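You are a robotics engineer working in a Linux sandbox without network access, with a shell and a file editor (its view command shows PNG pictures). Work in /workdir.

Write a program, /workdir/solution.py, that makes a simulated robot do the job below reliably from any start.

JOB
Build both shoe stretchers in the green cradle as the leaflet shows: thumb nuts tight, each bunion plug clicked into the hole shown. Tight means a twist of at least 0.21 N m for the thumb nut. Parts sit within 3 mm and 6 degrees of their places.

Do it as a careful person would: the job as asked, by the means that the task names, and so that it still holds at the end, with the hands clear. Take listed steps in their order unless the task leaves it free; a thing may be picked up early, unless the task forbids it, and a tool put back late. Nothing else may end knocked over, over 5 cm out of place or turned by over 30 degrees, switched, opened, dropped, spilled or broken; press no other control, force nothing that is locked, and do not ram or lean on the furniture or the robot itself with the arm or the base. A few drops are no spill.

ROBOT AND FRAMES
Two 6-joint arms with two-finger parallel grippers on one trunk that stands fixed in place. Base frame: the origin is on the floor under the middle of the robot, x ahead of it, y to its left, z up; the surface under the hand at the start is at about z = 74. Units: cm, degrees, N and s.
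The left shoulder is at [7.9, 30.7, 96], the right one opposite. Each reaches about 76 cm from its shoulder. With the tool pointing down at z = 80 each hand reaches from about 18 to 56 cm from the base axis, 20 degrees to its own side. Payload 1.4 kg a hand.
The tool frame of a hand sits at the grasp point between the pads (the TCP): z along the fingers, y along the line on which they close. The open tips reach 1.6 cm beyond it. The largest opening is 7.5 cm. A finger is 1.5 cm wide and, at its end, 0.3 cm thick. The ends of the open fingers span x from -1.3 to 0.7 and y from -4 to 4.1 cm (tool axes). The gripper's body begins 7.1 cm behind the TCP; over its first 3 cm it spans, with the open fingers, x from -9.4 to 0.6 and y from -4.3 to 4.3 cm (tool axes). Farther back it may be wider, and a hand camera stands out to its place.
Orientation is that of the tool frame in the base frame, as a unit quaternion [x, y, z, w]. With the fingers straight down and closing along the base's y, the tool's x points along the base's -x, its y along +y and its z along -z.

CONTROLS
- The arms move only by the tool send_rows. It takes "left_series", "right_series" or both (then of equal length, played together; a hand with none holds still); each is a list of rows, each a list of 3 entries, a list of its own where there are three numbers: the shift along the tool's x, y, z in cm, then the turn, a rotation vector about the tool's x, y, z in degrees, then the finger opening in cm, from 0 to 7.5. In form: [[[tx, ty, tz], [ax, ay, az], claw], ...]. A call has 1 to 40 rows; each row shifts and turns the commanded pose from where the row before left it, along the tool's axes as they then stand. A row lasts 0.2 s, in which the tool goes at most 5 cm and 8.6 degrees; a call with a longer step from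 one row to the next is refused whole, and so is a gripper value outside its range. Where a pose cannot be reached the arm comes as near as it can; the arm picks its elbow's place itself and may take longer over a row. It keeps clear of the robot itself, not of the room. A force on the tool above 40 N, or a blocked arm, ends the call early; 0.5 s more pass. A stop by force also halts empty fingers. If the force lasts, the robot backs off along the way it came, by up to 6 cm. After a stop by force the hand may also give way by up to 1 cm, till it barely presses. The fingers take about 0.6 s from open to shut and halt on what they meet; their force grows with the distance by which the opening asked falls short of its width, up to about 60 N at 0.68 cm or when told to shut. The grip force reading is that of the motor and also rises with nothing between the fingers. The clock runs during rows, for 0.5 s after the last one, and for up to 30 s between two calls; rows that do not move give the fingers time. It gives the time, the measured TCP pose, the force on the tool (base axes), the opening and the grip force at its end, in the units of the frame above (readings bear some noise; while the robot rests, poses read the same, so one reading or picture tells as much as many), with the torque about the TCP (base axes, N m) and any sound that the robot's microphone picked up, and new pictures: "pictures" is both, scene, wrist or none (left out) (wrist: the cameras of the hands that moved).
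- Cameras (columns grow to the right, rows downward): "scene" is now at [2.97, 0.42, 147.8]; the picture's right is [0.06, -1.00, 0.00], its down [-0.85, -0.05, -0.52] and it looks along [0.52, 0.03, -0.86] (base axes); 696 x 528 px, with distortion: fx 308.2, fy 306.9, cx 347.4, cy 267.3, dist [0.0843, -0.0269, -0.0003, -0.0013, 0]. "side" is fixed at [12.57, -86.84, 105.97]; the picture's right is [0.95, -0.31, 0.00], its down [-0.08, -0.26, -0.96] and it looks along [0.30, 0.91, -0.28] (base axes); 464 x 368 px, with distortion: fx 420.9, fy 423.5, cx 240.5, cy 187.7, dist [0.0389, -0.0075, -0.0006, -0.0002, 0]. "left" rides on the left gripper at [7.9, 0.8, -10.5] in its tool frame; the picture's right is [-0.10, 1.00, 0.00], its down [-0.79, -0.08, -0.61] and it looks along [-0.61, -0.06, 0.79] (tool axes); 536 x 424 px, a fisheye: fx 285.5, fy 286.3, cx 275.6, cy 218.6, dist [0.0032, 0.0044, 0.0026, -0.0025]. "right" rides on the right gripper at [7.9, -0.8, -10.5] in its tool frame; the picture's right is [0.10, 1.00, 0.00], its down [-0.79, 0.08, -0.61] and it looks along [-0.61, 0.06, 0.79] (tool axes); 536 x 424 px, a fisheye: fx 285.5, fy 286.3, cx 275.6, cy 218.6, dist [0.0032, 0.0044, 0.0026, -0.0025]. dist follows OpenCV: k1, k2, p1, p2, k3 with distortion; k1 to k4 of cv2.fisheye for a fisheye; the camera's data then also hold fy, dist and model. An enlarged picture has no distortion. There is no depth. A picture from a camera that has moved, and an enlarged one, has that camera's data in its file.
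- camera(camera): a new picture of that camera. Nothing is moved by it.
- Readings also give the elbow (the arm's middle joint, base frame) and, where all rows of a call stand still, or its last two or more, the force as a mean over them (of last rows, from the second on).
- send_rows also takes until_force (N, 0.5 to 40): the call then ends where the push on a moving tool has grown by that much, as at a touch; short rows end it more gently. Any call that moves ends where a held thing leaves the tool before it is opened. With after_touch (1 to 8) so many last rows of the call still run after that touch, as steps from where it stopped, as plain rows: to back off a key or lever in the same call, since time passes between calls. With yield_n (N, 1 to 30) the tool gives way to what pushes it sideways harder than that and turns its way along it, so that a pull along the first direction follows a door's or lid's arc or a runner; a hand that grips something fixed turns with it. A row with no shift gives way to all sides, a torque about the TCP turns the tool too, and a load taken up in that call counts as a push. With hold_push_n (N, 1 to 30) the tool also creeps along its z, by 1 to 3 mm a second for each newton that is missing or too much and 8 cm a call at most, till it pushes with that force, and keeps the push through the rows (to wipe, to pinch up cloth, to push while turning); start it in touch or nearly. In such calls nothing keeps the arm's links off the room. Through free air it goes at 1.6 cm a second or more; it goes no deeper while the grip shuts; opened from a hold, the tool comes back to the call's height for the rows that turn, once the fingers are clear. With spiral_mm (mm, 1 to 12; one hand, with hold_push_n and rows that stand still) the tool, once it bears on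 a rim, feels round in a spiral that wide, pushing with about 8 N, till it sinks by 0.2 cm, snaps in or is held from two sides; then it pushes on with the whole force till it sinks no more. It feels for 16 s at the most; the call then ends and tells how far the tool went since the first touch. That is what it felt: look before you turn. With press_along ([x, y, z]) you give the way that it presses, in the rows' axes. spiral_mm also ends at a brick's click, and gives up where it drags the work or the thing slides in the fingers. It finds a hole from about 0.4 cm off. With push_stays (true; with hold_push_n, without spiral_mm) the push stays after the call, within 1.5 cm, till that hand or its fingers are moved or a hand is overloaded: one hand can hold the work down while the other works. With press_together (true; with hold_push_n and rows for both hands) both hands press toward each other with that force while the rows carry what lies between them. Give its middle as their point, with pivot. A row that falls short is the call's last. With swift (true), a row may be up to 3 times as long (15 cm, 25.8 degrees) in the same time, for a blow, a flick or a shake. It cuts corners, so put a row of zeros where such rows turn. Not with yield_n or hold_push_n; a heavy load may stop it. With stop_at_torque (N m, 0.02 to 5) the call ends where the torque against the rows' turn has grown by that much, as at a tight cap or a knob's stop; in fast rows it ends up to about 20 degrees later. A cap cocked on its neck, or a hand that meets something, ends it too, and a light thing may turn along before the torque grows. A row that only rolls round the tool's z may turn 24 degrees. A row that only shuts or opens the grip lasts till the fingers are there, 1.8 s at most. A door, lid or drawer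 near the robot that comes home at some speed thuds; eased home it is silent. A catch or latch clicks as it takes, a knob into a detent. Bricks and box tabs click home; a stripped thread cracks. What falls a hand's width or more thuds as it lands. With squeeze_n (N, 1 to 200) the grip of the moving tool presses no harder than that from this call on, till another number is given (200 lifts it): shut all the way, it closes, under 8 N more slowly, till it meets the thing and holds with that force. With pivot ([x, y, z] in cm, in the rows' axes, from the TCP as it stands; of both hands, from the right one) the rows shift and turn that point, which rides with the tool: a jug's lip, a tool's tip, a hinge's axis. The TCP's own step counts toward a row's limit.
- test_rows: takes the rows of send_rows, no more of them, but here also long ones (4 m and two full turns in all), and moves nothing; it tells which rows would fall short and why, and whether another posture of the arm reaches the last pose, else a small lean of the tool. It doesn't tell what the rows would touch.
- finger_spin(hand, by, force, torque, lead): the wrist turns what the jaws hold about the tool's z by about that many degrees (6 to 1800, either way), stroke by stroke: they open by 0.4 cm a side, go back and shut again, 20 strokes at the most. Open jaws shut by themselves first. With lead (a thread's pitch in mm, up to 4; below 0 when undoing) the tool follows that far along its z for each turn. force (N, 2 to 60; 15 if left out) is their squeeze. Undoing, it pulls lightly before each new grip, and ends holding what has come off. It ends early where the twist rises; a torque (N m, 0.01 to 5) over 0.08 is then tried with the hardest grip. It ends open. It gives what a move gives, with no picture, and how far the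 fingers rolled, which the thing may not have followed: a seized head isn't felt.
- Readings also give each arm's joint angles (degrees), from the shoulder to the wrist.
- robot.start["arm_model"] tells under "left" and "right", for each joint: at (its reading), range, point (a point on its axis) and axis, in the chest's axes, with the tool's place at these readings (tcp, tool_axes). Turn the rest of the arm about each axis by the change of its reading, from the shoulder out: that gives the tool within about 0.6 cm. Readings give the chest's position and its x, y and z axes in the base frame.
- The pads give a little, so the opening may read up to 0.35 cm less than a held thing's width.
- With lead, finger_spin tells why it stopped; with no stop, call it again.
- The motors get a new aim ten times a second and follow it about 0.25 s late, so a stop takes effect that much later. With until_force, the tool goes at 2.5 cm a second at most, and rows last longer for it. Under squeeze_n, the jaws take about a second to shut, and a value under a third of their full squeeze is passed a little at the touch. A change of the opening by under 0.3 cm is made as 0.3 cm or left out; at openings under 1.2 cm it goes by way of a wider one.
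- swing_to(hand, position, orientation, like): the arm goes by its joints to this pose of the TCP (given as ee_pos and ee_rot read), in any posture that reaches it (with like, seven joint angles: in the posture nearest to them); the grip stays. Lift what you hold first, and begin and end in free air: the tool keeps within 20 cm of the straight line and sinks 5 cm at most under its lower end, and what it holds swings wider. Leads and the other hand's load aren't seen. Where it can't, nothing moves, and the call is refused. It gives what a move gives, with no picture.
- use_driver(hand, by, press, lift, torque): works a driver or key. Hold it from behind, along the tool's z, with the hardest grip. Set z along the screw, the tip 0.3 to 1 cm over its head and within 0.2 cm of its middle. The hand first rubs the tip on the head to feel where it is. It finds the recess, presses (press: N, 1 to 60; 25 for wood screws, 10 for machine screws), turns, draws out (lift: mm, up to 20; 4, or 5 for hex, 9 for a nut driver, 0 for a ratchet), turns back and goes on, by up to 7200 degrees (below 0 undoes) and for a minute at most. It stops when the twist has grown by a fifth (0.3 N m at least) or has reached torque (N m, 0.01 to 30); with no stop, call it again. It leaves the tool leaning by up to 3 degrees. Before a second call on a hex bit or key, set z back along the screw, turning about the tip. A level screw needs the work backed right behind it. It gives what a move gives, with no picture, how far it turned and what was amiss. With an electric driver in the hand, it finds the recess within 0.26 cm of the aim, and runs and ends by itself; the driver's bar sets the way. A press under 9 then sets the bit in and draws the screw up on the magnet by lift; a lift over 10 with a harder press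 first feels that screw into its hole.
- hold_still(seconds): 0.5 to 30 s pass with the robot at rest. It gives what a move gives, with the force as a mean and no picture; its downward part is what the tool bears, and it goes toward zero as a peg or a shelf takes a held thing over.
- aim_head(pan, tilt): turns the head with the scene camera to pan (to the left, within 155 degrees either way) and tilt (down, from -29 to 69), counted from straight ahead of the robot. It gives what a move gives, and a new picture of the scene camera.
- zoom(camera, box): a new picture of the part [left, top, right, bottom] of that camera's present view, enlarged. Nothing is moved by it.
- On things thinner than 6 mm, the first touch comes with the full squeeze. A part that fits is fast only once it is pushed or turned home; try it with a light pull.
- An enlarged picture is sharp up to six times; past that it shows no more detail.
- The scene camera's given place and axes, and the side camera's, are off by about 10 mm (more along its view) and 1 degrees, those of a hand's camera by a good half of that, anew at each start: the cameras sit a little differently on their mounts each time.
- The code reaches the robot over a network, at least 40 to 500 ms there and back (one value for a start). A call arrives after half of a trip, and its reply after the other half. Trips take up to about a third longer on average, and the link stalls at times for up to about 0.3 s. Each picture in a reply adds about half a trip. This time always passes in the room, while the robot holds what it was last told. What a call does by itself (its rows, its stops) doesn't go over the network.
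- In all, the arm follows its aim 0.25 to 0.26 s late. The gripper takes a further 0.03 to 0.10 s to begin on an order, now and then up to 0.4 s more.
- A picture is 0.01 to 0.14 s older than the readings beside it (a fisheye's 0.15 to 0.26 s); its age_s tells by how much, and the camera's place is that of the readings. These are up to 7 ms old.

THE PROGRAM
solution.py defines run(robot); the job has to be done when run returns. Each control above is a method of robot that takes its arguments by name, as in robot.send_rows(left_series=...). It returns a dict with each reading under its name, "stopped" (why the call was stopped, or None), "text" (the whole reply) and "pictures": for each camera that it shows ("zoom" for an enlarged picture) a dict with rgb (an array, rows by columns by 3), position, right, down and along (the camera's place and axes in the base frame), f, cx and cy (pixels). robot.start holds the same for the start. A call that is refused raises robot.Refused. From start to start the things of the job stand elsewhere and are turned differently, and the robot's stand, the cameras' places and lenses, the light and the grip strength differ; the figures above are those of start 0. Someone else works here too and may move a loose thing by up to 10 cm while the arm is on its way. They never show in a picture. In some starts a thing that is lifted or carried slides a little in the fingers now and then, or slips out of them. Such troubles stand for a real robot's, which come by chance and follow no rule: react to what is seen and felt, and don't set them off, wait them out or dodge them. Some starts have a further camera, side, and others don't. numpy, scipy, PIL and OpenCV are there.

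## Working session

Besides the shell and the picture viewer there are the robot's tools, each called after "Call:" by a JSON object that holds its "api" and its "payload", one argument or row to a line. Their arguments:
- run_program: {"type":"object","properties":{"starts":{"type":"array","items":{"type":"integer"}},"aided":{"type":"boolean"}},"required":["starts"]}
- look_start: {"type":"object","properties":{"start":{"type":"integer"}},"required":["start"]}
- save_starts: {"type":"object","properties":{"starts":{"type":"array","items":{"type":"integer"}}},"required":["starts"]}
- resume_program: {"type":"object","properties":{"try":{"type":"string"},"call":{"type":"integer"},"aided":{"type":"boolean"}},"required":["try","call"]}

Start 0 reads:
clock: 0.0
left_ee_pos: [29.57, 40.82, 96.33]
left_ee_rot: [-0.001, 1.0, 0.004, -0.003]
left_ft_force: [0.5, -0.2, -0.7]
left_wrist_torque: [0.01, -0.01, -0.01]
left_gripper_width: 7.5
left_finger_force: 0.0
left_joint angles: [-20.8, 6.4, 0.0, 101.7, 72.1, 90.6, -20.8]
left_elbow: [10.64, 31.8, 122.2]
right_ee_pos: [35.81, -26.32, 96.77]
right_ee_rot: [-0.001, 1.0, 0.003, 0.003]
right_ft_force: [0.3, -0.2, 0.1]
right_wrist_torque: [0.0, 0.01, 0.03]
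right_gripper_width: 7.5
right_finger_force: 0.1
right_joint angles: [6.0, 15.5, 0.0, 89.7, 74.5, 89.7, 5.9]
right_elbow: [15.0, -29.01, 121.4]
chest position: [0.01, -0.02, 95.99]
chest axes: [[1.0, 0.0, 0.0], [0.0, 1.0, 0.0], [0.0, 0.0, 1.0]]
head pan, tilt: [3.2, 58.8]
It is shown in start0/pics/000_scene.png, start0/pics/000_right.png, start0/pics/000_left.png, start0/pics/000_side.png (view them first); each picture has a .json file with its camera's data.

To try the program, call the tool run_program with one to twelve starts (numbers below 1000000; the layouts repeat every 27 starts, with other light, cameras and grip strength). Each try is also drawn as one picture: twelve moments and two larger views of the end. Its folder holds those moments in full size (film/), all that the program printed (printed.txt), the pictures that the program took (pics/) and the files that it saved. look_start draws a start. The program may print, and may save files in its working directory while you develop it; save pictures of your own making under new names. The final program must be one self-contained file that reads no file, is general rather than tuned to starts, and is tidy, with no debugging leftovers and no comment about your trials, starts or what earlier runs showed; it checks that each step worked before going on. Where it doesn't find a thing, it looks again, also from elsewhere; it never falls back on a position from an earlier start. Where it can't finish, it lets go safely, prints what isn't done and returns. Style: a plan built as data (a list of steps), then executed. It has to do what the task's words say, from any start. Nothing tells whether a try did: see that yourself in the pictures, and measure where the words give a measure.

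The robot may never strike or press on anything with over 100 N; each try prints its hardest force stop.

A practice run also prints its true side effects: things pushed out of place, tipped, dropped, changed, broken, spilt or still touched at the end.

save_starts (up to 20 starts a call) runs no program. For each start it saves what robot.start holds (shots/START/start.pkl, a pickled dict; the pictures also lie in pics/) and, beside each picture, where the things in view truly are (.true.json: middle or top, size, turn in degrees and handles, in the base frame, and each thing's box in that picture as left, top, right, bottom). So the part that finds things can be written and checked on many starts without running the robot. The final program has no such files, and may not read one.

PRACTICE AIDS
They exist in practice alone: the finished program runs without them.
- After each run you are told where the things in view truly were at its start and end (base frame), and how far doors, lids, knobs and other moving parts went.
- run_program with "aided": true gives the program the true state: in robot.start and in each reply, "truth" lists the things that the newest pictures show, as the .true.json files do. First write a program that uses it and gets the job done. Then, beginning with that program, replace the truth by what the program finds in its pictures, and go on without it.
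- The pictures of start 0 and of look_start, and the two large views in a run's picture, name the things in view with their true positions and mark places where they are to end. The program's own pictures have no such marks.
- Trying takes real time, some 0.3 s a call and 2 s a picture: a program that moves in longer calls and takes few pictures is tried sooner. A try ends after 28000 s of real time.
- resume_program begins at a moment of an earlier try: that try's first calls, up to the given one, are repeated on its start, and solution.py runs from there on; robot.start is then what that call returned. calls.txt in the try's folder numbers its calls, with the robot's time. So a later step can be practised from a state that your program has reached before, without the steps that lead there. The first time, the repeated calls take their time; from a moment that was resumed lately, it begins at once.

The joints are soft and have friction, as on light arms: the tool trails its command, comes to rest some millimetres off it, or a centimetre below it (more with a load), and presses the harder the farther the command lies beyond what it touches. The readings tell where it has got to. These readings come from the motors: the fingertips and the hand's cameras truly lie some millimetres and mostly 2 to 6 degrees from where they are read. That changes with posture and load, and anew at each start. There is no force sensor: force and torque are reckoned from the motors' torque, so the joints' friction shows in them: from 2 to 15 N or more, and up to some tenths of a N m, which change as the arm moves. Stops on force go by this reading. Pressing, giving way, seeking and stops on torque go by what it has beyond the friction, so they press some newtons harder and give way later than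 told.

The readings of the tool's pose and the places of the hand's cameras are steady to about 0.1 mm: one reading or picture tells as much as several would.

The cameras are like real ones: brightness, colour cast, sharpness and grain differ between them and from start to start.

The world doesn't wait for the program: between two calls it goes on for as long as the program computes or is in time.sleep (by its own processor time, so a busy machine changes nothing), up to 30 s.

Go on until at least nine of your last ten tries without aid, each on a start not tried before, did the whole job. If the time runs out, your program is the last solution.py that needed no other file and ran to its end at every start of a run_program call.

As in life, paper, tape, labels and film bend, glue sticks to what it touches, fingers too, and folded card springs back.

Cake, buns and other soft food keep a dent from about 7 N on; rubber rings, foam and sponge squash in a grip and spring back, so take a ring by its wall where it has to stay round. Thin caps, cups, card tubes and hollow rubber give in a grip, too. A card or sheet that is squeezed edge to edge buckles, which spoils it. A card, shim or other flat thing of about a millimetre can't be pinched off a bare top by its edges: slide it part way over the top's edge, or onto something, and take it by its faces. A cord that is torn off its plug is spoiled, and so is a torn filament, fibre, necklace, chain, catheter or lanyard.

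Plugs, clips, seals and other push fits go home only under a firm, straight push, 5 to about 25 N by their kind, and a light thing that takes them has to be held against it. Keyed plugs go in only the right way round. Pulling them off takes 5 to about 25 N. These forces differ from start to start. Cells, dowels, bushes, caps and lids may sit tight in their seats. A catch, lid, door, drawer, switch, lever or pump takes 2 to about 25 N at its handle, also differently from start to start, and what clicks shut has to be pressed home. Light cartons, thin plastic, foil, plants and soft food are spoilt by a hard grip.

```bash
cd /workdir; ls -laR . | head -50; for f in start0/pics/*.json; do echo $f; cat $f; echo; done; nproc; free -g; python3 -c "import cv2, scipy, numpy; print(cv2.__version__, scipy.__version__, numpy.__version__)"; pip list 2>/dev/null
```

```text
.:
total 16
drwxr-xr-x  4 agent agent 4096 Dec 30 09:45 .
drwxr-xr-x 22 root  root  4096 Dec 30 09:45 ..
drwxr-xr-x  2 agent agent 4096 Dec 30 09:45 pics
drwxr-xr-x  3 agent agent 4096 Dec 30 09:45 start0

./pics:
total 8
drwxr-xr-x 2 agent agent 4096 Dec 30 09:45 .
drwxr-xr-x 4 agent agent 4096 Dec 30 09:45 ..

./start0:
total 12
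drwxr-xr-x 3 agent agent 4096 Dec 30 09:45 .
drwxr-xr-x 4 agent agent 4096 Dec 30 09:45 ..
drwxr-xr-x 2 agent agent 4096 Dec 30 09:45 pics

./start0/pics:
total 1532
drwxr-xr-x 2 agent agent   4096 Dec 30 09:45 .
drwxr-xr-x 3 agent agent   4096 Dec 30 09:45 ..
-rw-r--r-- 1 agent agent    273 Jan  1  1970 000_left.json
-rw-r--r-- 1 agent agent 356566 Jan  1  1970 000_left.png
-rw-r--r-- 1 agent agent    271 Jan  1  1970 000_right.json
-rw-r--r-- 1 agent agent 372249 Jan  1  1970 000_right.png
-rw-r--r-- 1 agent agent    272 Jan  1  1970 000_scene.json
-rw-r--r-- 1 agent agent 543358 Jan  1  1970 000_scene.png
-rw-r--r-- 1 agent agent    277 Jan  1  1970 000_side.json
-rw-r--r-- 1 agent agent 262834 Jan  1  1970 000_side.png
start0/pics/000_left.json
{"position": [21.73, 41.55, 106.86], "right": [0.0962, 0.9953, 0.0062], "down": [0.7914, -0.0803, 0.6061], "along": [0.6038, -0.0534, -0.7954], "f": 285.5, "cx": 275.6, "cy": 218.6, "fy": 286.3, "dist": [0.0032, 0.0044, 0.0026, -0.0025], "model": "fisheye", "age_s": 0.173}
start0/pics/000_right.json
{"position": [27.95, -27.0, 107.22], "right": [-0.0992, 0.9951, 0.0037], "down": [0.7831, 0.0757, 0.6174], "along": [0.614, 0.0641, -0.7867], "f": 285.5, "cx": 275.6, "cy": 218.6, "fy": 286.3, "dist": [0.0032, 0.0044, 0.0026, -0.0025], "model": "fisheye", "age_s": 0.174}
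start0/pics/000_scene.json
{"position": [2.97, 0.42, 147.8], "right": [0.055, -0.9985, 0.0], "down": [-0.8543, -0.0471, -0.5177], "along": [0.5169, 0.0285, -0.8556], "f": 308.2, "cx": 347.4, "cy": 267.3, "fy": 306.9, "dist": [0.0843, -0.0269, -0.0003, -0.0013, 0], "model": "radial", "age_s": 0.043}
start0/pics/000_side.json
{"position": [12.57, -86.84, 105.97], "right": [0.9516, -0.3074, 0.0], "down": [-0.0849, -0.2628, -0.9611], "along": [0.2954, 0.9146, -0.2762], "f": 420.9, "cx": 240.5, "cy": 187.7, "fy": 423.5, "dist": [0.0389, -0.0075, -0.0006, -0.0002, 0], "model": "radial", "age_s": 0.062}
2
               total        used        free      shared  buff/cache   available
Mem:               3           0           3           0           0           3
Swap:              0           0           0
4.12.0 1.16.1 2.3.5
```

View /workdir/start0/pics/000_scene.png

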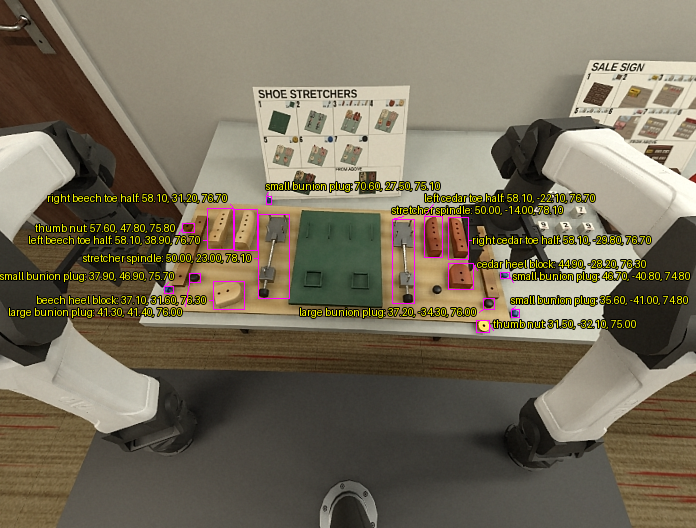

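View /workdir/start0/pics/000_right.png

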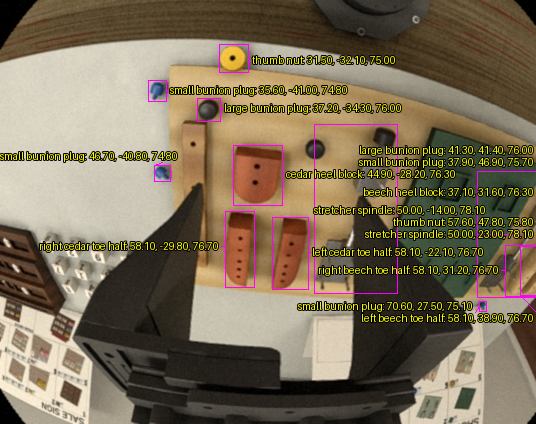

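View /workdir/start0/pics/000_left.png

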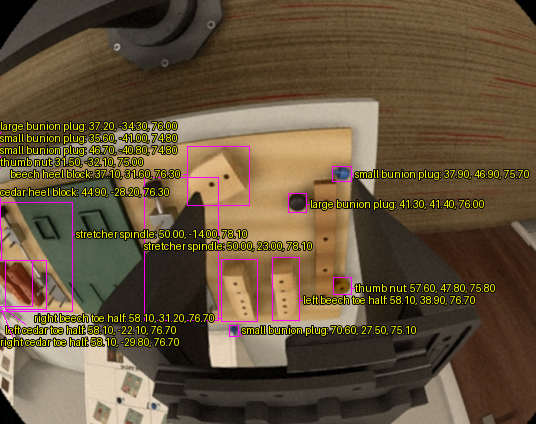

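View /workdir/start0/pics/000_side.png

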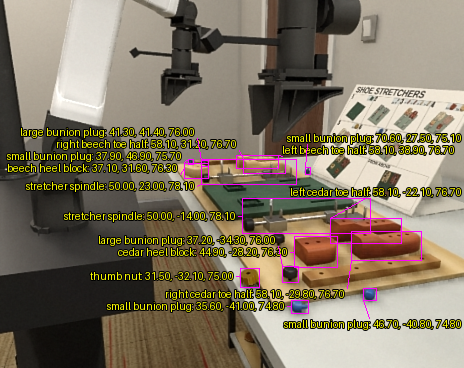

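Call:
{"api": "save_starts", "payload": {
  "starts": [0,1,2,3,4,5,6,7,8,9,10,11,12,13]
}}

```text
shots/0: start.pkl, pics/000_scene.true.json, pics/000_right.true.json, pics/000_left.true.json, pics/000_side.true.json
shots/1: start.pkl, pics/000_scene.true.json, pics/000_right.true.json, pics/000_left.true.json, pics/000_side.true.json
shots/2: start.pkl, pics/000_scene.true.json, pics/000_right.true.json, pics/000_left.true.json, pics/000_side.true.json
shots/3: start.pkl, pics/000_scene.true.json, pics/000_right.true.json, pics/000_left.true.json, pics/000_side.true.json
shots/4: start.pkl, pics/000_scene.true.json, pics/000_right.true.json, pics/000_left.true.json, pics/000_side.true.json
shots/5: start.pkl, pics/000_scene.true.json, pics/000_right.true.json, pics/000_left.true.json, pics/000_side.true.json
shots/6: start.pkl, pics/000_scene.true.json, pics/000_right.true.json, pics/000_left.true.json, pics/000_side.true.json
shots/7: start.pkl, pics/000_scene.true.json, pics/000_right.true.json, pics/000_left.true.json, pics/000_side.true.json
shots/8: start.pkl, pics/000_scene.true.json, pics/000_right.true.json, pics/000_left.true.json, pics/000_side.true.json
shots/9: start.pkl, pics/000_scene.true.json, pics/000_right.true.json, pics/000_left.true.json, pics/000_side.true.json
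shots/10: start.pkl, pics/000_scene.true.json, pics/000_right.true.json, pics/000_left.true.json, pics/000_side.true.json
shots/11: start.pkl, pics/000_scene.true.json, pics/000_right.true.json, pics/000_left.true.json, pics/000_side.true.json
shots/12: start.pkl, pics/000_scene.true.json, pics/000_right.true.json, pics/000_left.true.json, pics/000_side.true.json
shots/13: start.pkl, pics/000_scene.true.json, pics/000_right.true.json, pics/000_left.true.json, pics/000_side.true.json
```

```bash
cd /workdir; cat > solution.py <<'EOF'
def run(robot):
    print({k:(v if k not in('pictures',) else list(v)) for k,v in robot.start.items()})
    r=robot.zoom(camera='scene', box=[245,80,420,205])
    print(r['text'])
    print({k:v for k,v in r['pictures']['zoom'].items() if k!='rgb'}, r['pictures']['zoom']['rgb'].shape)
    for b in ([250,95,335,160],[325,95,410,160],[250,135,335,200],[325,135,410,200],[160,195,290,315],[280,195,400,315],[385,205,530,335]):
        robot.zoom(camera='scene', box=b)
    robot.zoom(camera='side', box=[300,80,464,230])
    robot.zoom(camera='side', box=[200,170,400,320])
    robot.zoom(camera='right', box=[140,40,340,200])
    robot.zoom(camera='right', box=[200,180,380,310])
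EOF
```

```text
(no output)
```

Call:
{"api": "run_program", "payload": {
  "starts": [0],
  "aided": true
}}

```text
start 0: the program ran to its end; ended at 2 s after 12 calls; force stops 0; side effects: none; picture: runs/002_start0/film.png
truly, at the start (base frame, cm): stretcher spindle middle [50.0, 23.0, 78.1], turned 0.0 degrees; left beech toe half middle [58.1, 38.9, 76.7], turned 0.0 degrees; right beech toe half middle [58.1, 31.2, 76.7], turned 0.0 degrees; beech heel block middle [37.1, 31.6, 76.3], turned 113.0 degrees; stretcher spindle middle [50.0, -14.0, 78.1], turned 0.0 degrees; left cedar toe half middle [58.1, -22.1, 76.7], turned 0.0 degrees; right cedar toe half middle [58.1, -29.8, 76.7], turned 0.0 degrees; cedar heel block middle [44.9, -28.2, 76.3], turned 180.0 degrees; thumb nut middle [57.6, 47.8, 75.8], turned -92.0 degrees; thumb nut middle [31.5, -32.1, 75.0], turned -165.0 degrees; small bunion plug middle [70.6, 27.5, 75.1], turned -8.0 degrees; small bunion plug middle [37.9, 46.9, 75.7], turned -17.0 degrees; small bunion plug middle [46.7, -40.8, 74.8], turned -131.0 degrees; small bunion plug middle [35.6, -41.0, 74.8], turned -109.0 degrees; large bunion plug middle [41.3, 41.4, 76.0], turned -60.0 degrees; large bunion plug middle [37.2, -34.3, 76.0], turned 93.0 degrees
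truly, at the end (base frame, cm): stretcher spindle middle [50.0, 23.0, 78.1], turned 0.0 degrees; left beech toe half middle [58.1, 38.9, 76.7], turned 0.0 degrees; right beech toe half middle [58.1, 31.2, 76.7], turned 0.0 degrees; beech heel block middle [37.1, 31.6, 76.3], turned 113.0 degrees; stretcher spindle middle [50.0, -14.0, 78.1], turned 0.0 degrees; left cedar toe half middle [58.1, -22.1, 76.7], turned 0.0 degrees; right cedar toe half middle [58.1, -29.8, 76.7], turned 0.0 degrees; cedar heel block middle [44.9, -28.2, 76.3], turned 180.0 degrees; thumb nut middle [57.6, 47.8, 75.8], turned -92.0 degrees; thumb nut middle [31.5, -32.1, 75.0], turned -165.0 degrees; small bunion plug middle [70.6, 27.5, 75.1], turned -8.0 degrees; small bunion plug middle [37.9, 46.9, 75.7], turned -17.0 degrees; small bunion plug middle [46.7, -40.8, 74.8], turned -131.0 degrees; small bunion plug middle [35.6, -41.0, 74.8], turned -109.0 degrees; large bunion plug middle [41.3, 41.4, 76.0], turned -60.0 degrees; large bunion plug middle [37.2, -34.3, 76.0], turned 93.0 degrees
-8.0, 'tilt': 154, 'foot_top_z': [73.7, 76.6]}, {'name': 'small bunion plug', 'centre': [37.9, 46.9, 75.7], 'size': [1.6, 1.6, 2.2], 'yaw': -17.0, 'tilt': 90, 'foot_top_z': [74.8, 76.6]}, {'name': 'small bunion plug', 'centre': [46.7, -40.8, 74.8], 'size': [1.6, 1.6, 2.2], 'yaw': -131.0, 'tilt': 90, 'foot_top_z': [74.0, 75.6]}, {'name': 'small bunion plug', 'centre': [35.6, -41.0, 74.8], 'size': [1.6, 1.6, 2.2], 'yaw': -109.0, 'tilt': 90, 'foot_top_z': [73.7, 75.9]}, {'name': 'large bunion plug', 'centre': [41.3, 41.4, 76.0], 'size': [2.3, 2.3, 2.2], 'yaw': -60.0, 'tilt': 0, 'foot_top_z': [74.9, 77.1]}, {'name': 'large bunion plug', 'centre': [37.2, -34.3, 76.0], 'size': [2.3, 2.3, 2.2], 'yaw': 93.0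, 'tilt': 0, 'foot_top_z': [74.9, 77.1]}], 'pictures': ['scene', 'right', 'left', 'side'], 'arm_model': {'left': {'at': [-20.84, 6.38, 0.0, 101.74, 72.11, 90.61, -20.78], 'range': [[-148.0, 173.0], [-88.0, 118.0], [0.0, 0.0], [2.0, 175.0], [-88.0, 88.0], [2.0, 178.0], [-118.0, 118.0]], 'point': [[6.0, 30.0, -4.09], [7.87, 30.71, 0.0], [7.87, 30.71, 0.0], [10.61, 31.75, 26.24], [34.12, 40.7, 24.32], [37.78, 42.1, 16.9], [34.06, 40.72, 13.39]], 'axis': [[0.0, 0.0, -1.0], [-0.3558, 0.9346, 0.0], [0.0, 0.0, 0.0], [-0.3558, 0.9346, 0.0], [-0.3558, 0.9346, 0.0], [0.9346, 0.3558, -0.004], [0.0075, -0.0086, 0.9999]], 'slides': [False, False, False, False, False, False, False], 'tcp': [29.56, 40.83, 0.32], 'tool_axes': [[-1.0, -0.0011, 0.0075], [-0.001, 1.0, 0.0086], [-0.0075, 0.0086, -0.9999]]}, 'right': {'at': [6.01, 15.5, 0.0, 89.66, 74.48, 89.68, 5.92], 'range': [[-148.0, 173.0], [-88.0, 118.0], [0.0, 0.0], [2.0, 175.0], [-88.0, 88.0], [2.0, 178.0], [-118.0, 118.0]], 'point': [[6.0, -30.0, -4.09], [7.99, -29.79, 0.0], [7.99, -29.79, 0.0], [15.01, -29.05, 25.44], [40.08, -26.41, 24.82], [44.06, -25.99, 17.45], [40.15, -26.38, 13.89]], 'axis': [[0.0, 0.0, 1.0], [-0.1048, 0.9945, 0.0], [0.0, 0.0, 0.0], [-0.1048, 0.9945, 0.0], [-0.1048, 0.9945, 0.0], [-0.9945, -0.1048, -0.0062], [0.0056, 0.0062, -1.0]], 'slides': [False, False, False, False, False, False, False], 'tcp': [35.82, -26.31, 0.77], 'tool_axes': [[-1.0, -0.0017, -0.0056], [-0.0017, 1.0, 0.0062], [0.0056, 0.0062, -1.0]]}}}
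4.02 times; it has an f, cx and cy of its own
{'position': array([  2.97,   0.42, 147.8 ]), 'right': array([ 0.055 , -0.9985,  0.    ]), 'down': array([-0.8543, -0.0471, -0.5177]), 'along': array([ 0.5169,  0.0285, -0.8556]), 'f': 1239.2, 'cx': 406.0, 'cy': 754.0, 'age_s': 0.03} (524, 696, 3)
```

```bash
cd /workdir; ls -R runs | head -60; cat runs/002_start0/printed.txt | head -c 6000; echo; cat shots/0/pics/000_scene.true.json
```

```text
runs:
002_start0

runs/002_start0:
calls.txt
film
film.png
pics
printed.txt
solution.py

runs/002_start0/film:
00_0s.png
01_0s.png
02_0s.png
03_0s.png
04_0s.png
05_0s.png
06_2s.png
07_2s.png
08_2s.png
09_2s.png
10_2s.png
11_2s.png

runs/002_start0/pics:
000_left.json
000_left.png
000_right.json
000_right.png
000_scene.json
000_scene.png
000_side.json
000_side.png
001_zoom.json
001_zoom.png
002_zoom.json
002_zoom.png
003_zoom.json
003_zoom.png
004_zoom.json
004_zoom.png
005_zoom.json
005_zoom.png
006_zoom.json
006_zoom.png
007_zoom.json
007_zoom.png
008_zoom.json
008_zoom.png
009_zoom.json
009_zoom.png
010_zoom.json
010_zoom.png
011_zoom.json
011_zoom.png
012_zoom.json
012_zoom.png
{'stopped': None, 'text': 'clock: 0.0\nleft_ee_pos: [29.57, 40.82, 96.33]\nleft_ee_rot: [-0.001, 1.0, 0.004, -0.003]\nleft_ft_force: [0.5, -0.2, -0.7]\nleft_wrist_torque: [0.01, -0.01, -0.01]\nleft_gripper_width: 7.5\nleft_finger_force: 0.0\nleft_joint angles: [-20.8, 6.4, 0.0, 101.7, 72.1, 90.6, -20.8]\nleft_elbow: [10.64, 31.8, 122.2]\nright_ee_pos: [35.81, -26.32, 96.77]\nright_ee_rot: [-0.001, 1.0, 0.003, 0.003]\nright_ft_force: [0.3, -0.2, 0.1]\nright_wrist_torque: [0.0, 0.01, 0.03]\nright_gripper_width: 7.5\nright_finger_force: 0.1\nright_joint angles: [6.0, 15.5, 0.0, 89.7, 74.5, 89.7, 5.9]\nright_elbow: [15.0, -29.01, 121.4]\nchest position: [0.01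, -0.02, 95.99]\nchest axes: [[1.0, 0.0, 0.0], [0.0, 1.0, 0.0], [0.0, 0.0, 1.0]]\nhead pan, tilt: [3.2, 58.8]', 'clock': 0.0, 'left_ee_pos': [29.57, 40.82, 96.33], 'left_ee_rot': [-0.001, 1.0, 0.004, -0.003], 'left_ft_force': [0.5, -0.2, -0.7], 'left_wrist_torque': [0.01, -0.01, -0.01], 'left_gripper_width': 7.5, 'left_finger_force': 0.0, 'left_joint angles': [-20.8, 6.4, 0.0, 101.7, 72.1, 90.6, -20.8], 'left_elbow': [10.64, 31.8, 122.2], 'right_ee_pos': [35.81, -26.32, 96.77], 'right_ee_rot': [-0.001, 1.0, 0.003, 0.003], 'right_ft_force': [0.3, -0.2, 0.1], 'right_wrist_torque': [0.0, 0.01, 0.03], 'right_gripper_width': 7.5, 'right_finger_force': 0.1, 'right_joint angles': [6.0, 15.5, 0.0, 89.7, 74.5, 89.7, 5.9], 'right_elbow': [15.0, -29.01, 121.4], 'chest position': [0.01, -0.02, 95.99], 'chest axes': [[1.0, 0.0, 0.0], [0.0, 1.0, 0.0], [0.0, 0.0, 1.0]], 'head pan, tilt': [3.2, 58.8], 'truth': [{'name': 'stretcher spindle', 'centre': [50.0, 23.0, 78.1], 'size': [27.0, 5.6, 6.4], 'yaw': 0.0, 'tilt': 0, 'foot_top_z': [74.9, 81.3]}, {'name': 'left beech toe half', 'centre': [58.1, 38.9, 76.7], 'size': [13.3, 3.6, 3.6], 'yaw': 0.0, 'tilt': 0, 'foot_top_z': [74.9, 78.5]}, {'name': 'right beech toe half', 'centre': [58.1, 31.2, 76.7], 'size': [13.3, 3.6, 3.6], 'yaw': 0.0, 'tilt': 0, 'foot_top_z': [74.9, 78.5]}, {'name': 'beech heel block', 'centre': [37.1, 31.6, 76.3], 'size': [6.2, 5.4, 2.8], 'yaw': 113.0, 'tilt': 0, 'foot_top_z': [74.9, 77.7]}, {'name': 'stretcher spindle', 'centre': [50.0, -14.0, 78.1], 'size': [27.0, 5.6, 6.4], 'yaw': 0.0, 'tilt': 0, 'foot_top_z': [74.9, 81.3]}, {'name': 'left cedar toe half', 'centre': [58.1, -22.1, 76.7], 'size': [13.3, 3.6, 3.6], 'yaw': 0.0, 'tilt': 0, 'foot_top_z': [74.9, 78.5]}, {'name': 'right cedar toe half', 'centre': [58.1, -29.8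, 76.7], 'size': [13.3, 3.6, 3.6], 'yaw': 0.0, 'tilt': 0, 'foot_top_z': [74.9, 78.5]}, {'name': 'cedar heel block', 'centre': [44.9, -28.2, 76.3], 'size': [6.2, 5.4, 2.8], 'yaw': 180.0, 'tilt': 0, 'foot_top_z': [74.9, 77.7]}, {'name': 'thumb nut', 'centre': [57.6, 47.8, 75.8], 'size': [2.8, 2.8, 1.8], 'yaw': -92.0, 'tilt': 0, 'foot_top_z': [74.9, 76.7]}, {'name': 'thumb nut', 'centre': [31.5, -32.1, 75.0], 'size': [2.8, 2.8, 1.8], 'yaw': -165.0, 'tilt': 12, 'foot_top_z': [73.8, 76.3]}, {'name': 'small bunion plug', 'centre': [70.6, 27.5, 75.1], 'size': [1.6, 1.6, 2.2], 'yaw': -8.0, 'tilt': 154, 'foot_top_z': [73.7, 76.6]}, {'name': 'small bunion plug', 'centre': [37.9, 46.9, 75.7], 'size': [1.6, 1.6, 2.2], 'yaw': -17.0, 'tilt': 90, 'foot_top_z': [74.8, 76.6]}, {'name': 'small bunion plug', 'centre': [46.7, -40.8, 74.8], 'size': [1.6, 1.6, 2.2], 'yaw': -131.0, 'tilt': 90, 'foot_top_z': [74.0, 75.6]}, {'name': 'small bunion plug', 'centre': [35.6, -41.0, 74.8], 'size': [1.6, 1.6, 2.2], 'yaw': -109.0, 'tilt': 90, 'foot_top_z': [73.7, 75.9]}, {'name': 'large bunion plug', 'centre': [41.3, 41.4, 76.0], 'size': [2.3, 2.3, 2.2], 'yaw': -60.0, 'tilt': 0, 'foot_top_z': [74.9, 77.1]}, {'name': 'large bunion plug', 'centre': [37.2, -34.3, 76.0], 'size': [2.3, 2.3, 2.2], 'yaw': 93.0, 'tilt': 0, 'foot_top_z': [74.9, 77.1]}], 'pictures': ['scene', 'right', 'left', 'side'], 'arm_model': {'left': {'at': [-20.84, 6.38, 0.0, 101.74, 72.11, 90.61, -20.78], 'range': [[-148.0, 173.0], [-88.0, 118.0], [0.0, 0.0], [2.0, 175.0], [-88.0, 88.0], [2.0, 178.0], [-118.0, 118.0]], 'point': [[6.0, 30.0, -4.09], [7.87, 30.71, 0.0], [7.87, 30.71, 0.0], [10.61, 31.75, 26.24], [34.12, 40.7, 24.32], [37.78, 42.1, 16.9], [34.06, 40.72, 13.39]], 'axis': [[0.0, 0.0, -1.0], [-0.3558, 0.9346, 0.0], [0.0, 0.0, 0.0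], [-0.3558, 0.9346, 0.0], [-0.3558, 0.9346, 0.0], [0.9346, 0.3558, -0.004], [0.0075, -0.0086, 0.9999]], 'slides': [False, False, False, False, False, False, False], 'tcp': [29.56, 40.83, 0.32], 'tool_axes': [[-1.0, -0.0011, 0.0075], [-0.001, 1.0, 0.0086], [-0.0075, 0.0086, -0.9999]]}, 'right': {'at': [6.01, 15.5, 0.0, 89.66, 74.48, 89.68, 5.92], 'range': [[-148.0, 173.0], [-88.0, 118.0], [0.0, 0.0], [2.0, 175.0], [-88.0, 88.0], [2.0, 178.0], [-118.0, 118.0]], 'point': [[6.0, -30.0, -4.09], [7.99, -29.79, 0.0], [7.99, -29.79, 0.0], [15.01, -29.05, 25.44], [40.08, -26.41, 24.82], [44.06, -25.99, 17.45], [40.15, -26.38, 13.89]], 'axis': [[0.0, 0.0, 1.0], [-0.1048, 0.9945, 0.0], [0.0, 0.0, 0.0], [-0.1048, 0.9945, 0.0], [-0.1048, 0.9945, 0.0], [-0.9945, -0.1048, -0.0062], [0.0056, 0.0062, -1.0]], 'slides': [False, False, False, False, False, False, False], 'tcp': [35.82, -26.31, 0.77], 'tool_axes': [[-1.0, -0.0017, -0.0056], [-0.0017, 1.0, 0.0062], [0.0056, 0.0062, -1.0]]}}}
4.02 times; it has an f, cx and cy of its own
{'position': array([  2.97,   0.42, 147.8 ]), 'right': array([ 0.055 , -0.9985,  0.    ]), 'down': array([-0.8543, -0.0471, -0.5177]), 'along': array([ 0.5169,  0.0285, -0.8556]), 'f': 1239.2, 'cx': 406.0, 'cy': 754.0, 'age_s': 0.03} (524, 696, 3)

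{"time_s": 0.0, "things": [{"name": "stretcher spindle", "centre": [50.0, 23.0, 78.1], "size": [27.0, 5.6, 6.4], "yaw": 0.0, "tilt": 0, "foot_top_z": [74.9, 81.3], "box": [258, 214, 289, 298]}, {"name": "left beech toe half", "centre": [58.1, 38.9, 76.7], "size": [13.3, 3.6, 3.6], "yaw": 0.0, "tilt": 0, "foot_top_z": [74.9, 78.5], "box": [207, 208, 233, 249]}, {"name": "right beech toe half", "centre": [58.1, 31.2, 76.7], "size": [13.3, 3.6, 3.6], "yaw": 0.0, "tilt": 0, "foot_top_z": [74.9, 78.5], "box": [234, 209, 257, 250]}, {"name": "beech heel block", "centre": [37.1, 31.6, 76.3], "size": [6.2, 5.4, 2.8], "yaw": 113.0, "tilt": 0, "foot_top_z": [74.9, 77.7], "box": [213, 281, 244, 309]}, {"name": "stretcher spindle", "centre": [50.0, -14.0, 78.1], "size": [27.0, 5.6, 6.4], "yaw": 0.0, "tilt": 0, "foot_top_z": [74.9, 81.3], "box": [392, 219, 414, 303]}, {"name": "left cedar toe half", "centre": [58.1, -22.1, 76.7], "size": [13.3, 3.6, 3.6], "yaw": 0.0, "tilt": 0, "foot_top_z": [74.9, 78.5], "box": [424, 216, 442, 257]}, {"name": "right cedar toe half", "centre": [58.1, -29.8, 76.7], "size": [13.3, 3.6, 3.6], "yaw": 0.0, "tilt": 0, "foot_top_z": [74.9, 78.5], "box": [448, 217, 468, 259]}, {"name": "cedar heel block", "centre": [44.9, -28.2, 76.3], "size": [6.2, 5.4, 2.8], "yaw": 180.0, "tilt": 0, "foot_top_z": [74.9, 77.7], "box": [448, 263, 473, 289]}, {"name": "thumb nut", "centre": [57.6, 47.8, 75.8], "size": [2.8, 2.8, 1.8], "yaw": -92.0, "tilt": 0, "foot_top_z": [74.9, 76.7], "box": [182, 223, 194, 232]}, {"name": "thumb nut", "centre": [31.5, -32.1, 75.0], "size": [2.8, 2.8, 1.8], "yaw": -165.0, "tilt": 12, "foot_top_z": [73.8, 76.3], "box": [476, 320, 489, 332]}, {"name": "small bunion plug", "centre": [70.6, 27.5, 75.1], "size": [1.6, 1.6, 2.2], "yaw": -8.0, "tilt":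 154, "foot_top_z": [73.7, 76.6], "box": [266, 196, 271, 204]}, {"name": "small bunion plug", "centre": [37.9, 46.9, 75.7], "size": [1.6, 1.6, 2.2], "yaw": -17.0, "tilt": 90, "foot_top_z": [74.8, 76.6], "box": [164, 286, 173, 293]}, {"name": "small bunion plug", "centre": [46.7, -40.8, 74.8], "size": [1.6, 1.6, 2.2], "yaw": -131.0, "tilt": 90, "foot_top_z": [74.0, 75.6], "box": [500, 272, 509, 278]}, {"name": "small bunion plug", "centre": [35.6, -41.0, 74.8], "size": [1.6, 1.6, 2.2], "yaw": -109.0, "tilt": 90, "foot_top_z": [73.7, 75.9], "box": [511, 309, 519, 317]}, {"name": "large bunion plug", "centre": [41.3, 41.4, 76.0], "size": [2.3, 2.3, 2.2], "yaw": -60.0, "tilt": 0, "foot_top_z": [74.9, 77.1], "box": [189, 273, 200, 282]}, {"name": "large bunion plug", "centre": [37.2, -34.3, 76.0], "size": [2.3, 2.3, 2.2], "yaw": 93.0, "tilt": 0, "foot_top_z": [74.9, 77.1], "box": [483, 298, 494, 309]}]}
```

View /workdir/runs/002_start0/pics/001_zoom.png

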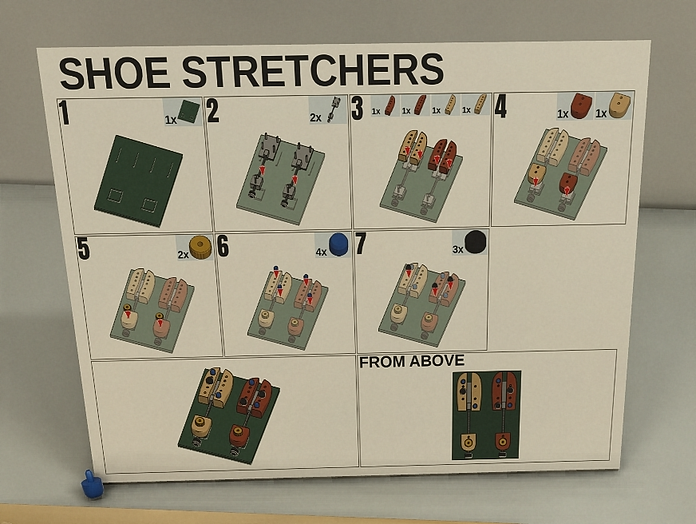

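View /workdir/runs/002_start0/pics/002_zoom.png

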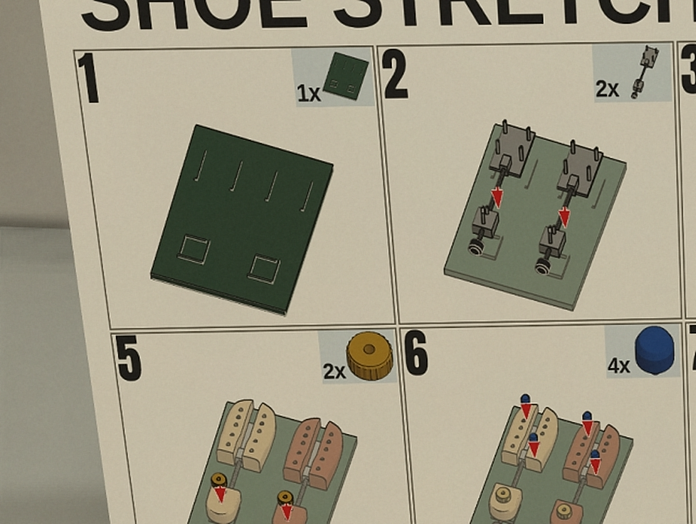

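View /workdir/runs/002_start0/pics/003_zoom.png

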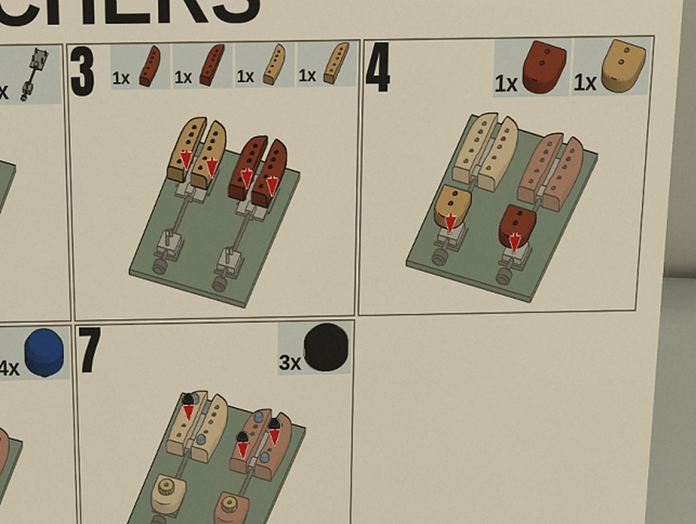

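View /workdir/runs/002_start0/pics/004_zoom.png

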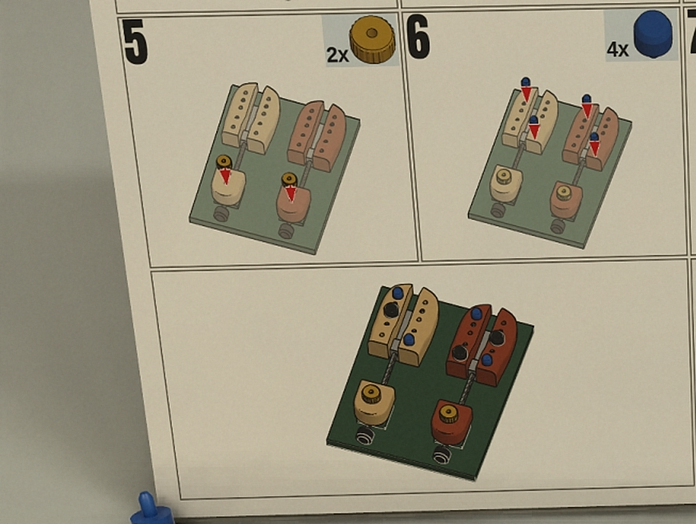

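View /workdir/runs/002_start0/pics/005_zoom.png

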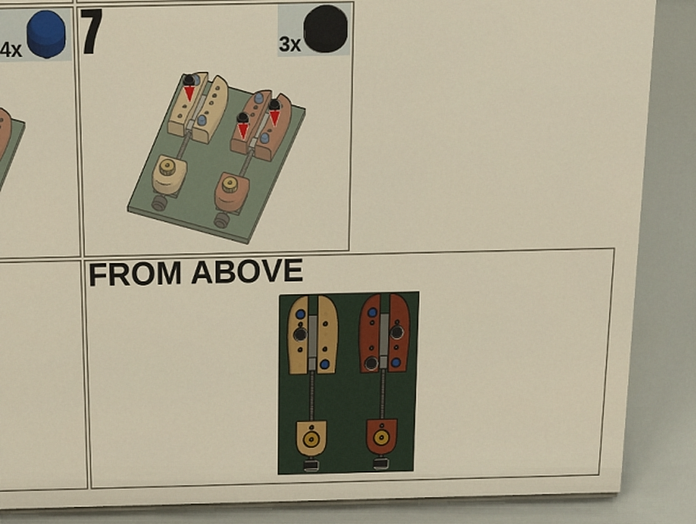

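View /workdir/runs/002_start0/pics/006_zoom.png

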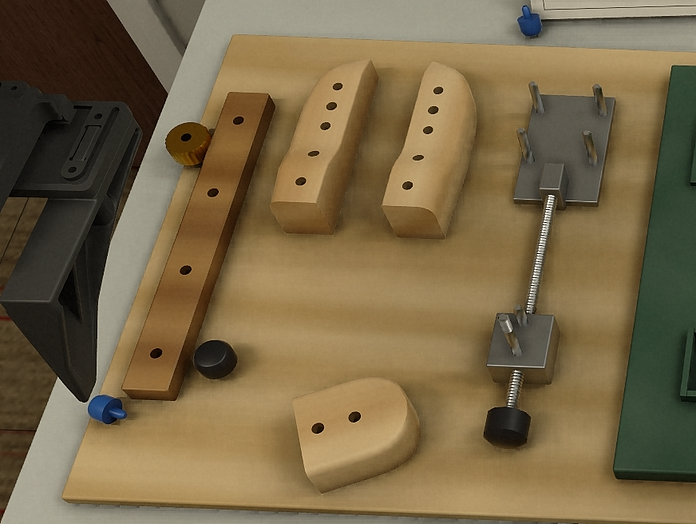

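View /workdir/runs/002_start0/pics/007_zoom.png

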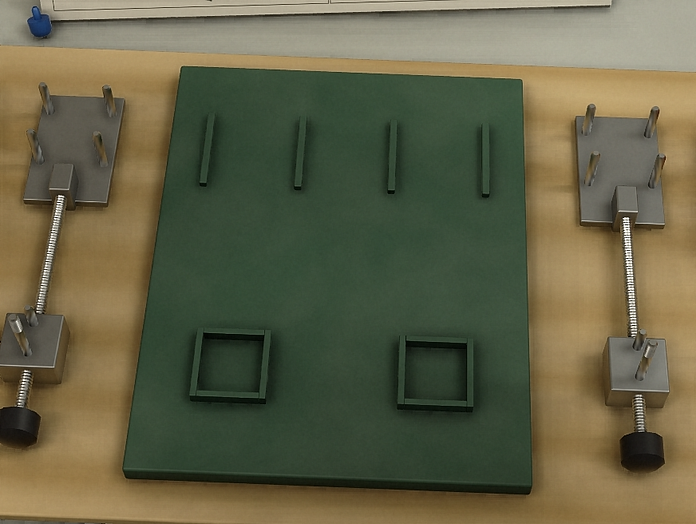

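View /workdir/runs/002_start0/pics/008_zoom.png

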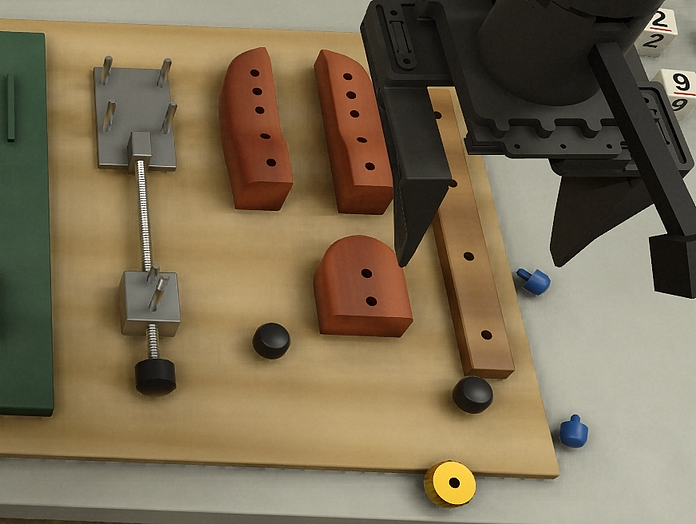

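View /workdir/runs/002_start0/pics/010_zoom.png

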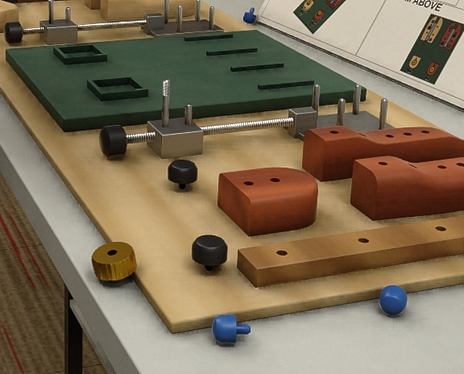

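View /workdir/runs/002_start0/pics/011_zoom.png

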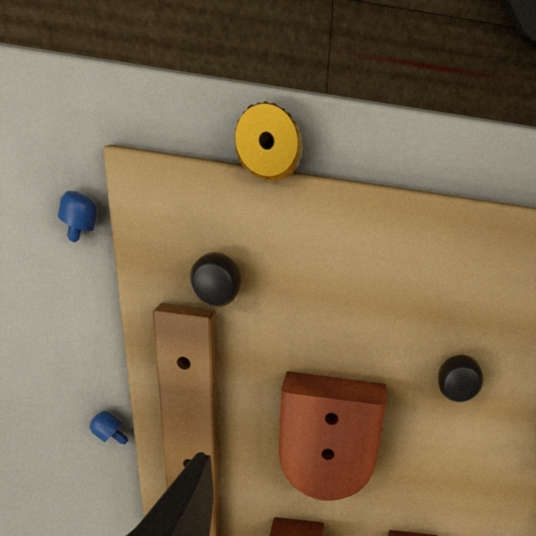

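View /workdir/runs/002_start0/film.png

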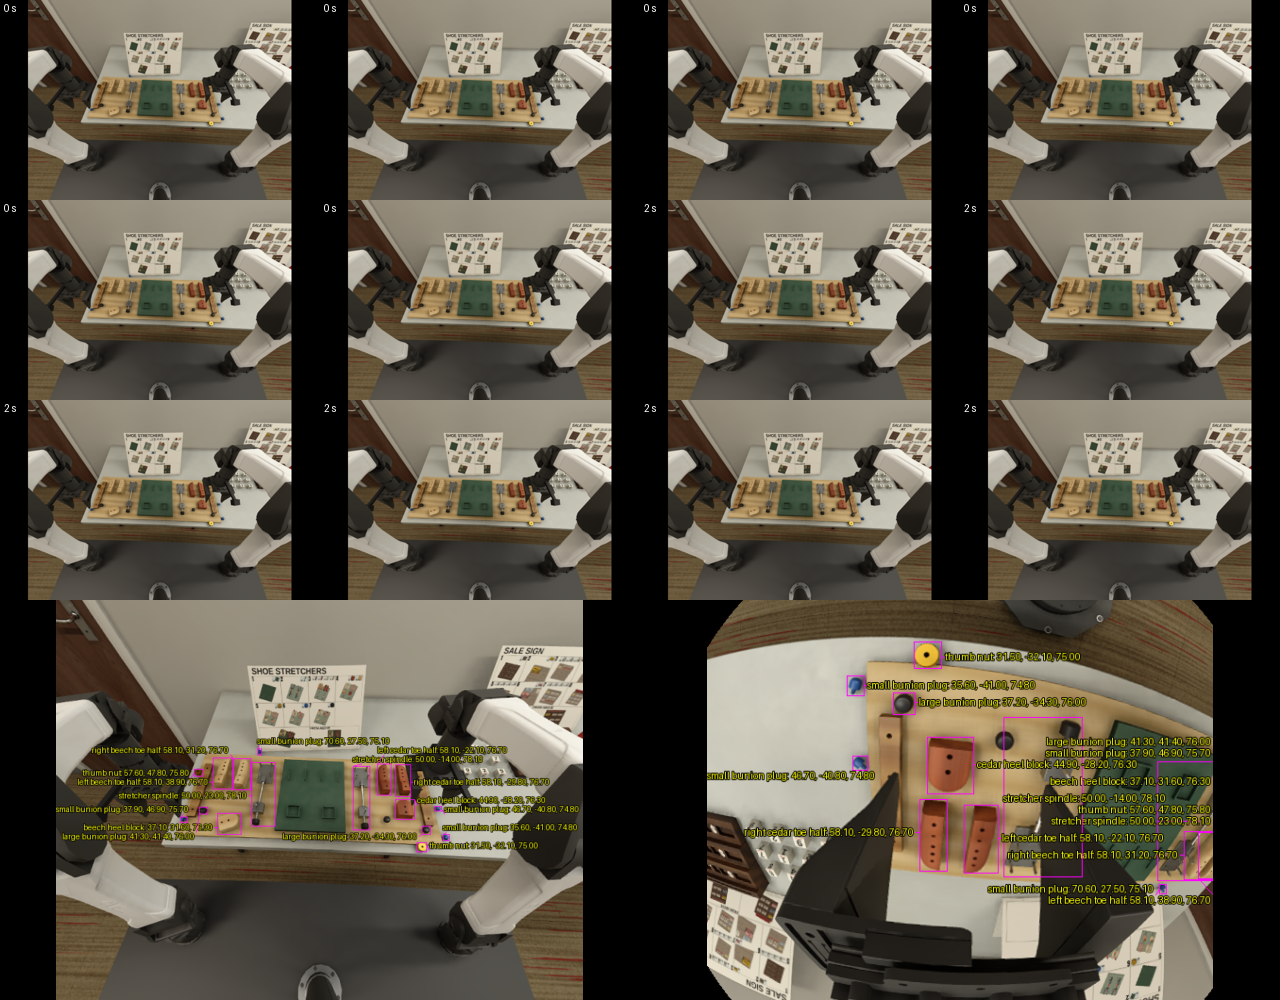

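Call:
{"api": "save_starts", "payload": {
  "starts": [14,15,16]
}}

```text
shots/14: start.pkl, pics/000_scene.true.json, pics/000_right.true.json, pics/000_left.true.json, pics/000_side.true.json
shots/15: start.pkl, pics/000_scene.true.json, pics/000_right.true.json, pics/000_left.true.json, pics/000_side.true.json
shots/16: start.pkl, pics/000_scene.true.json, pics/000_right.true.json, pics/000_left.true.json, pics/000_side.true.json
```

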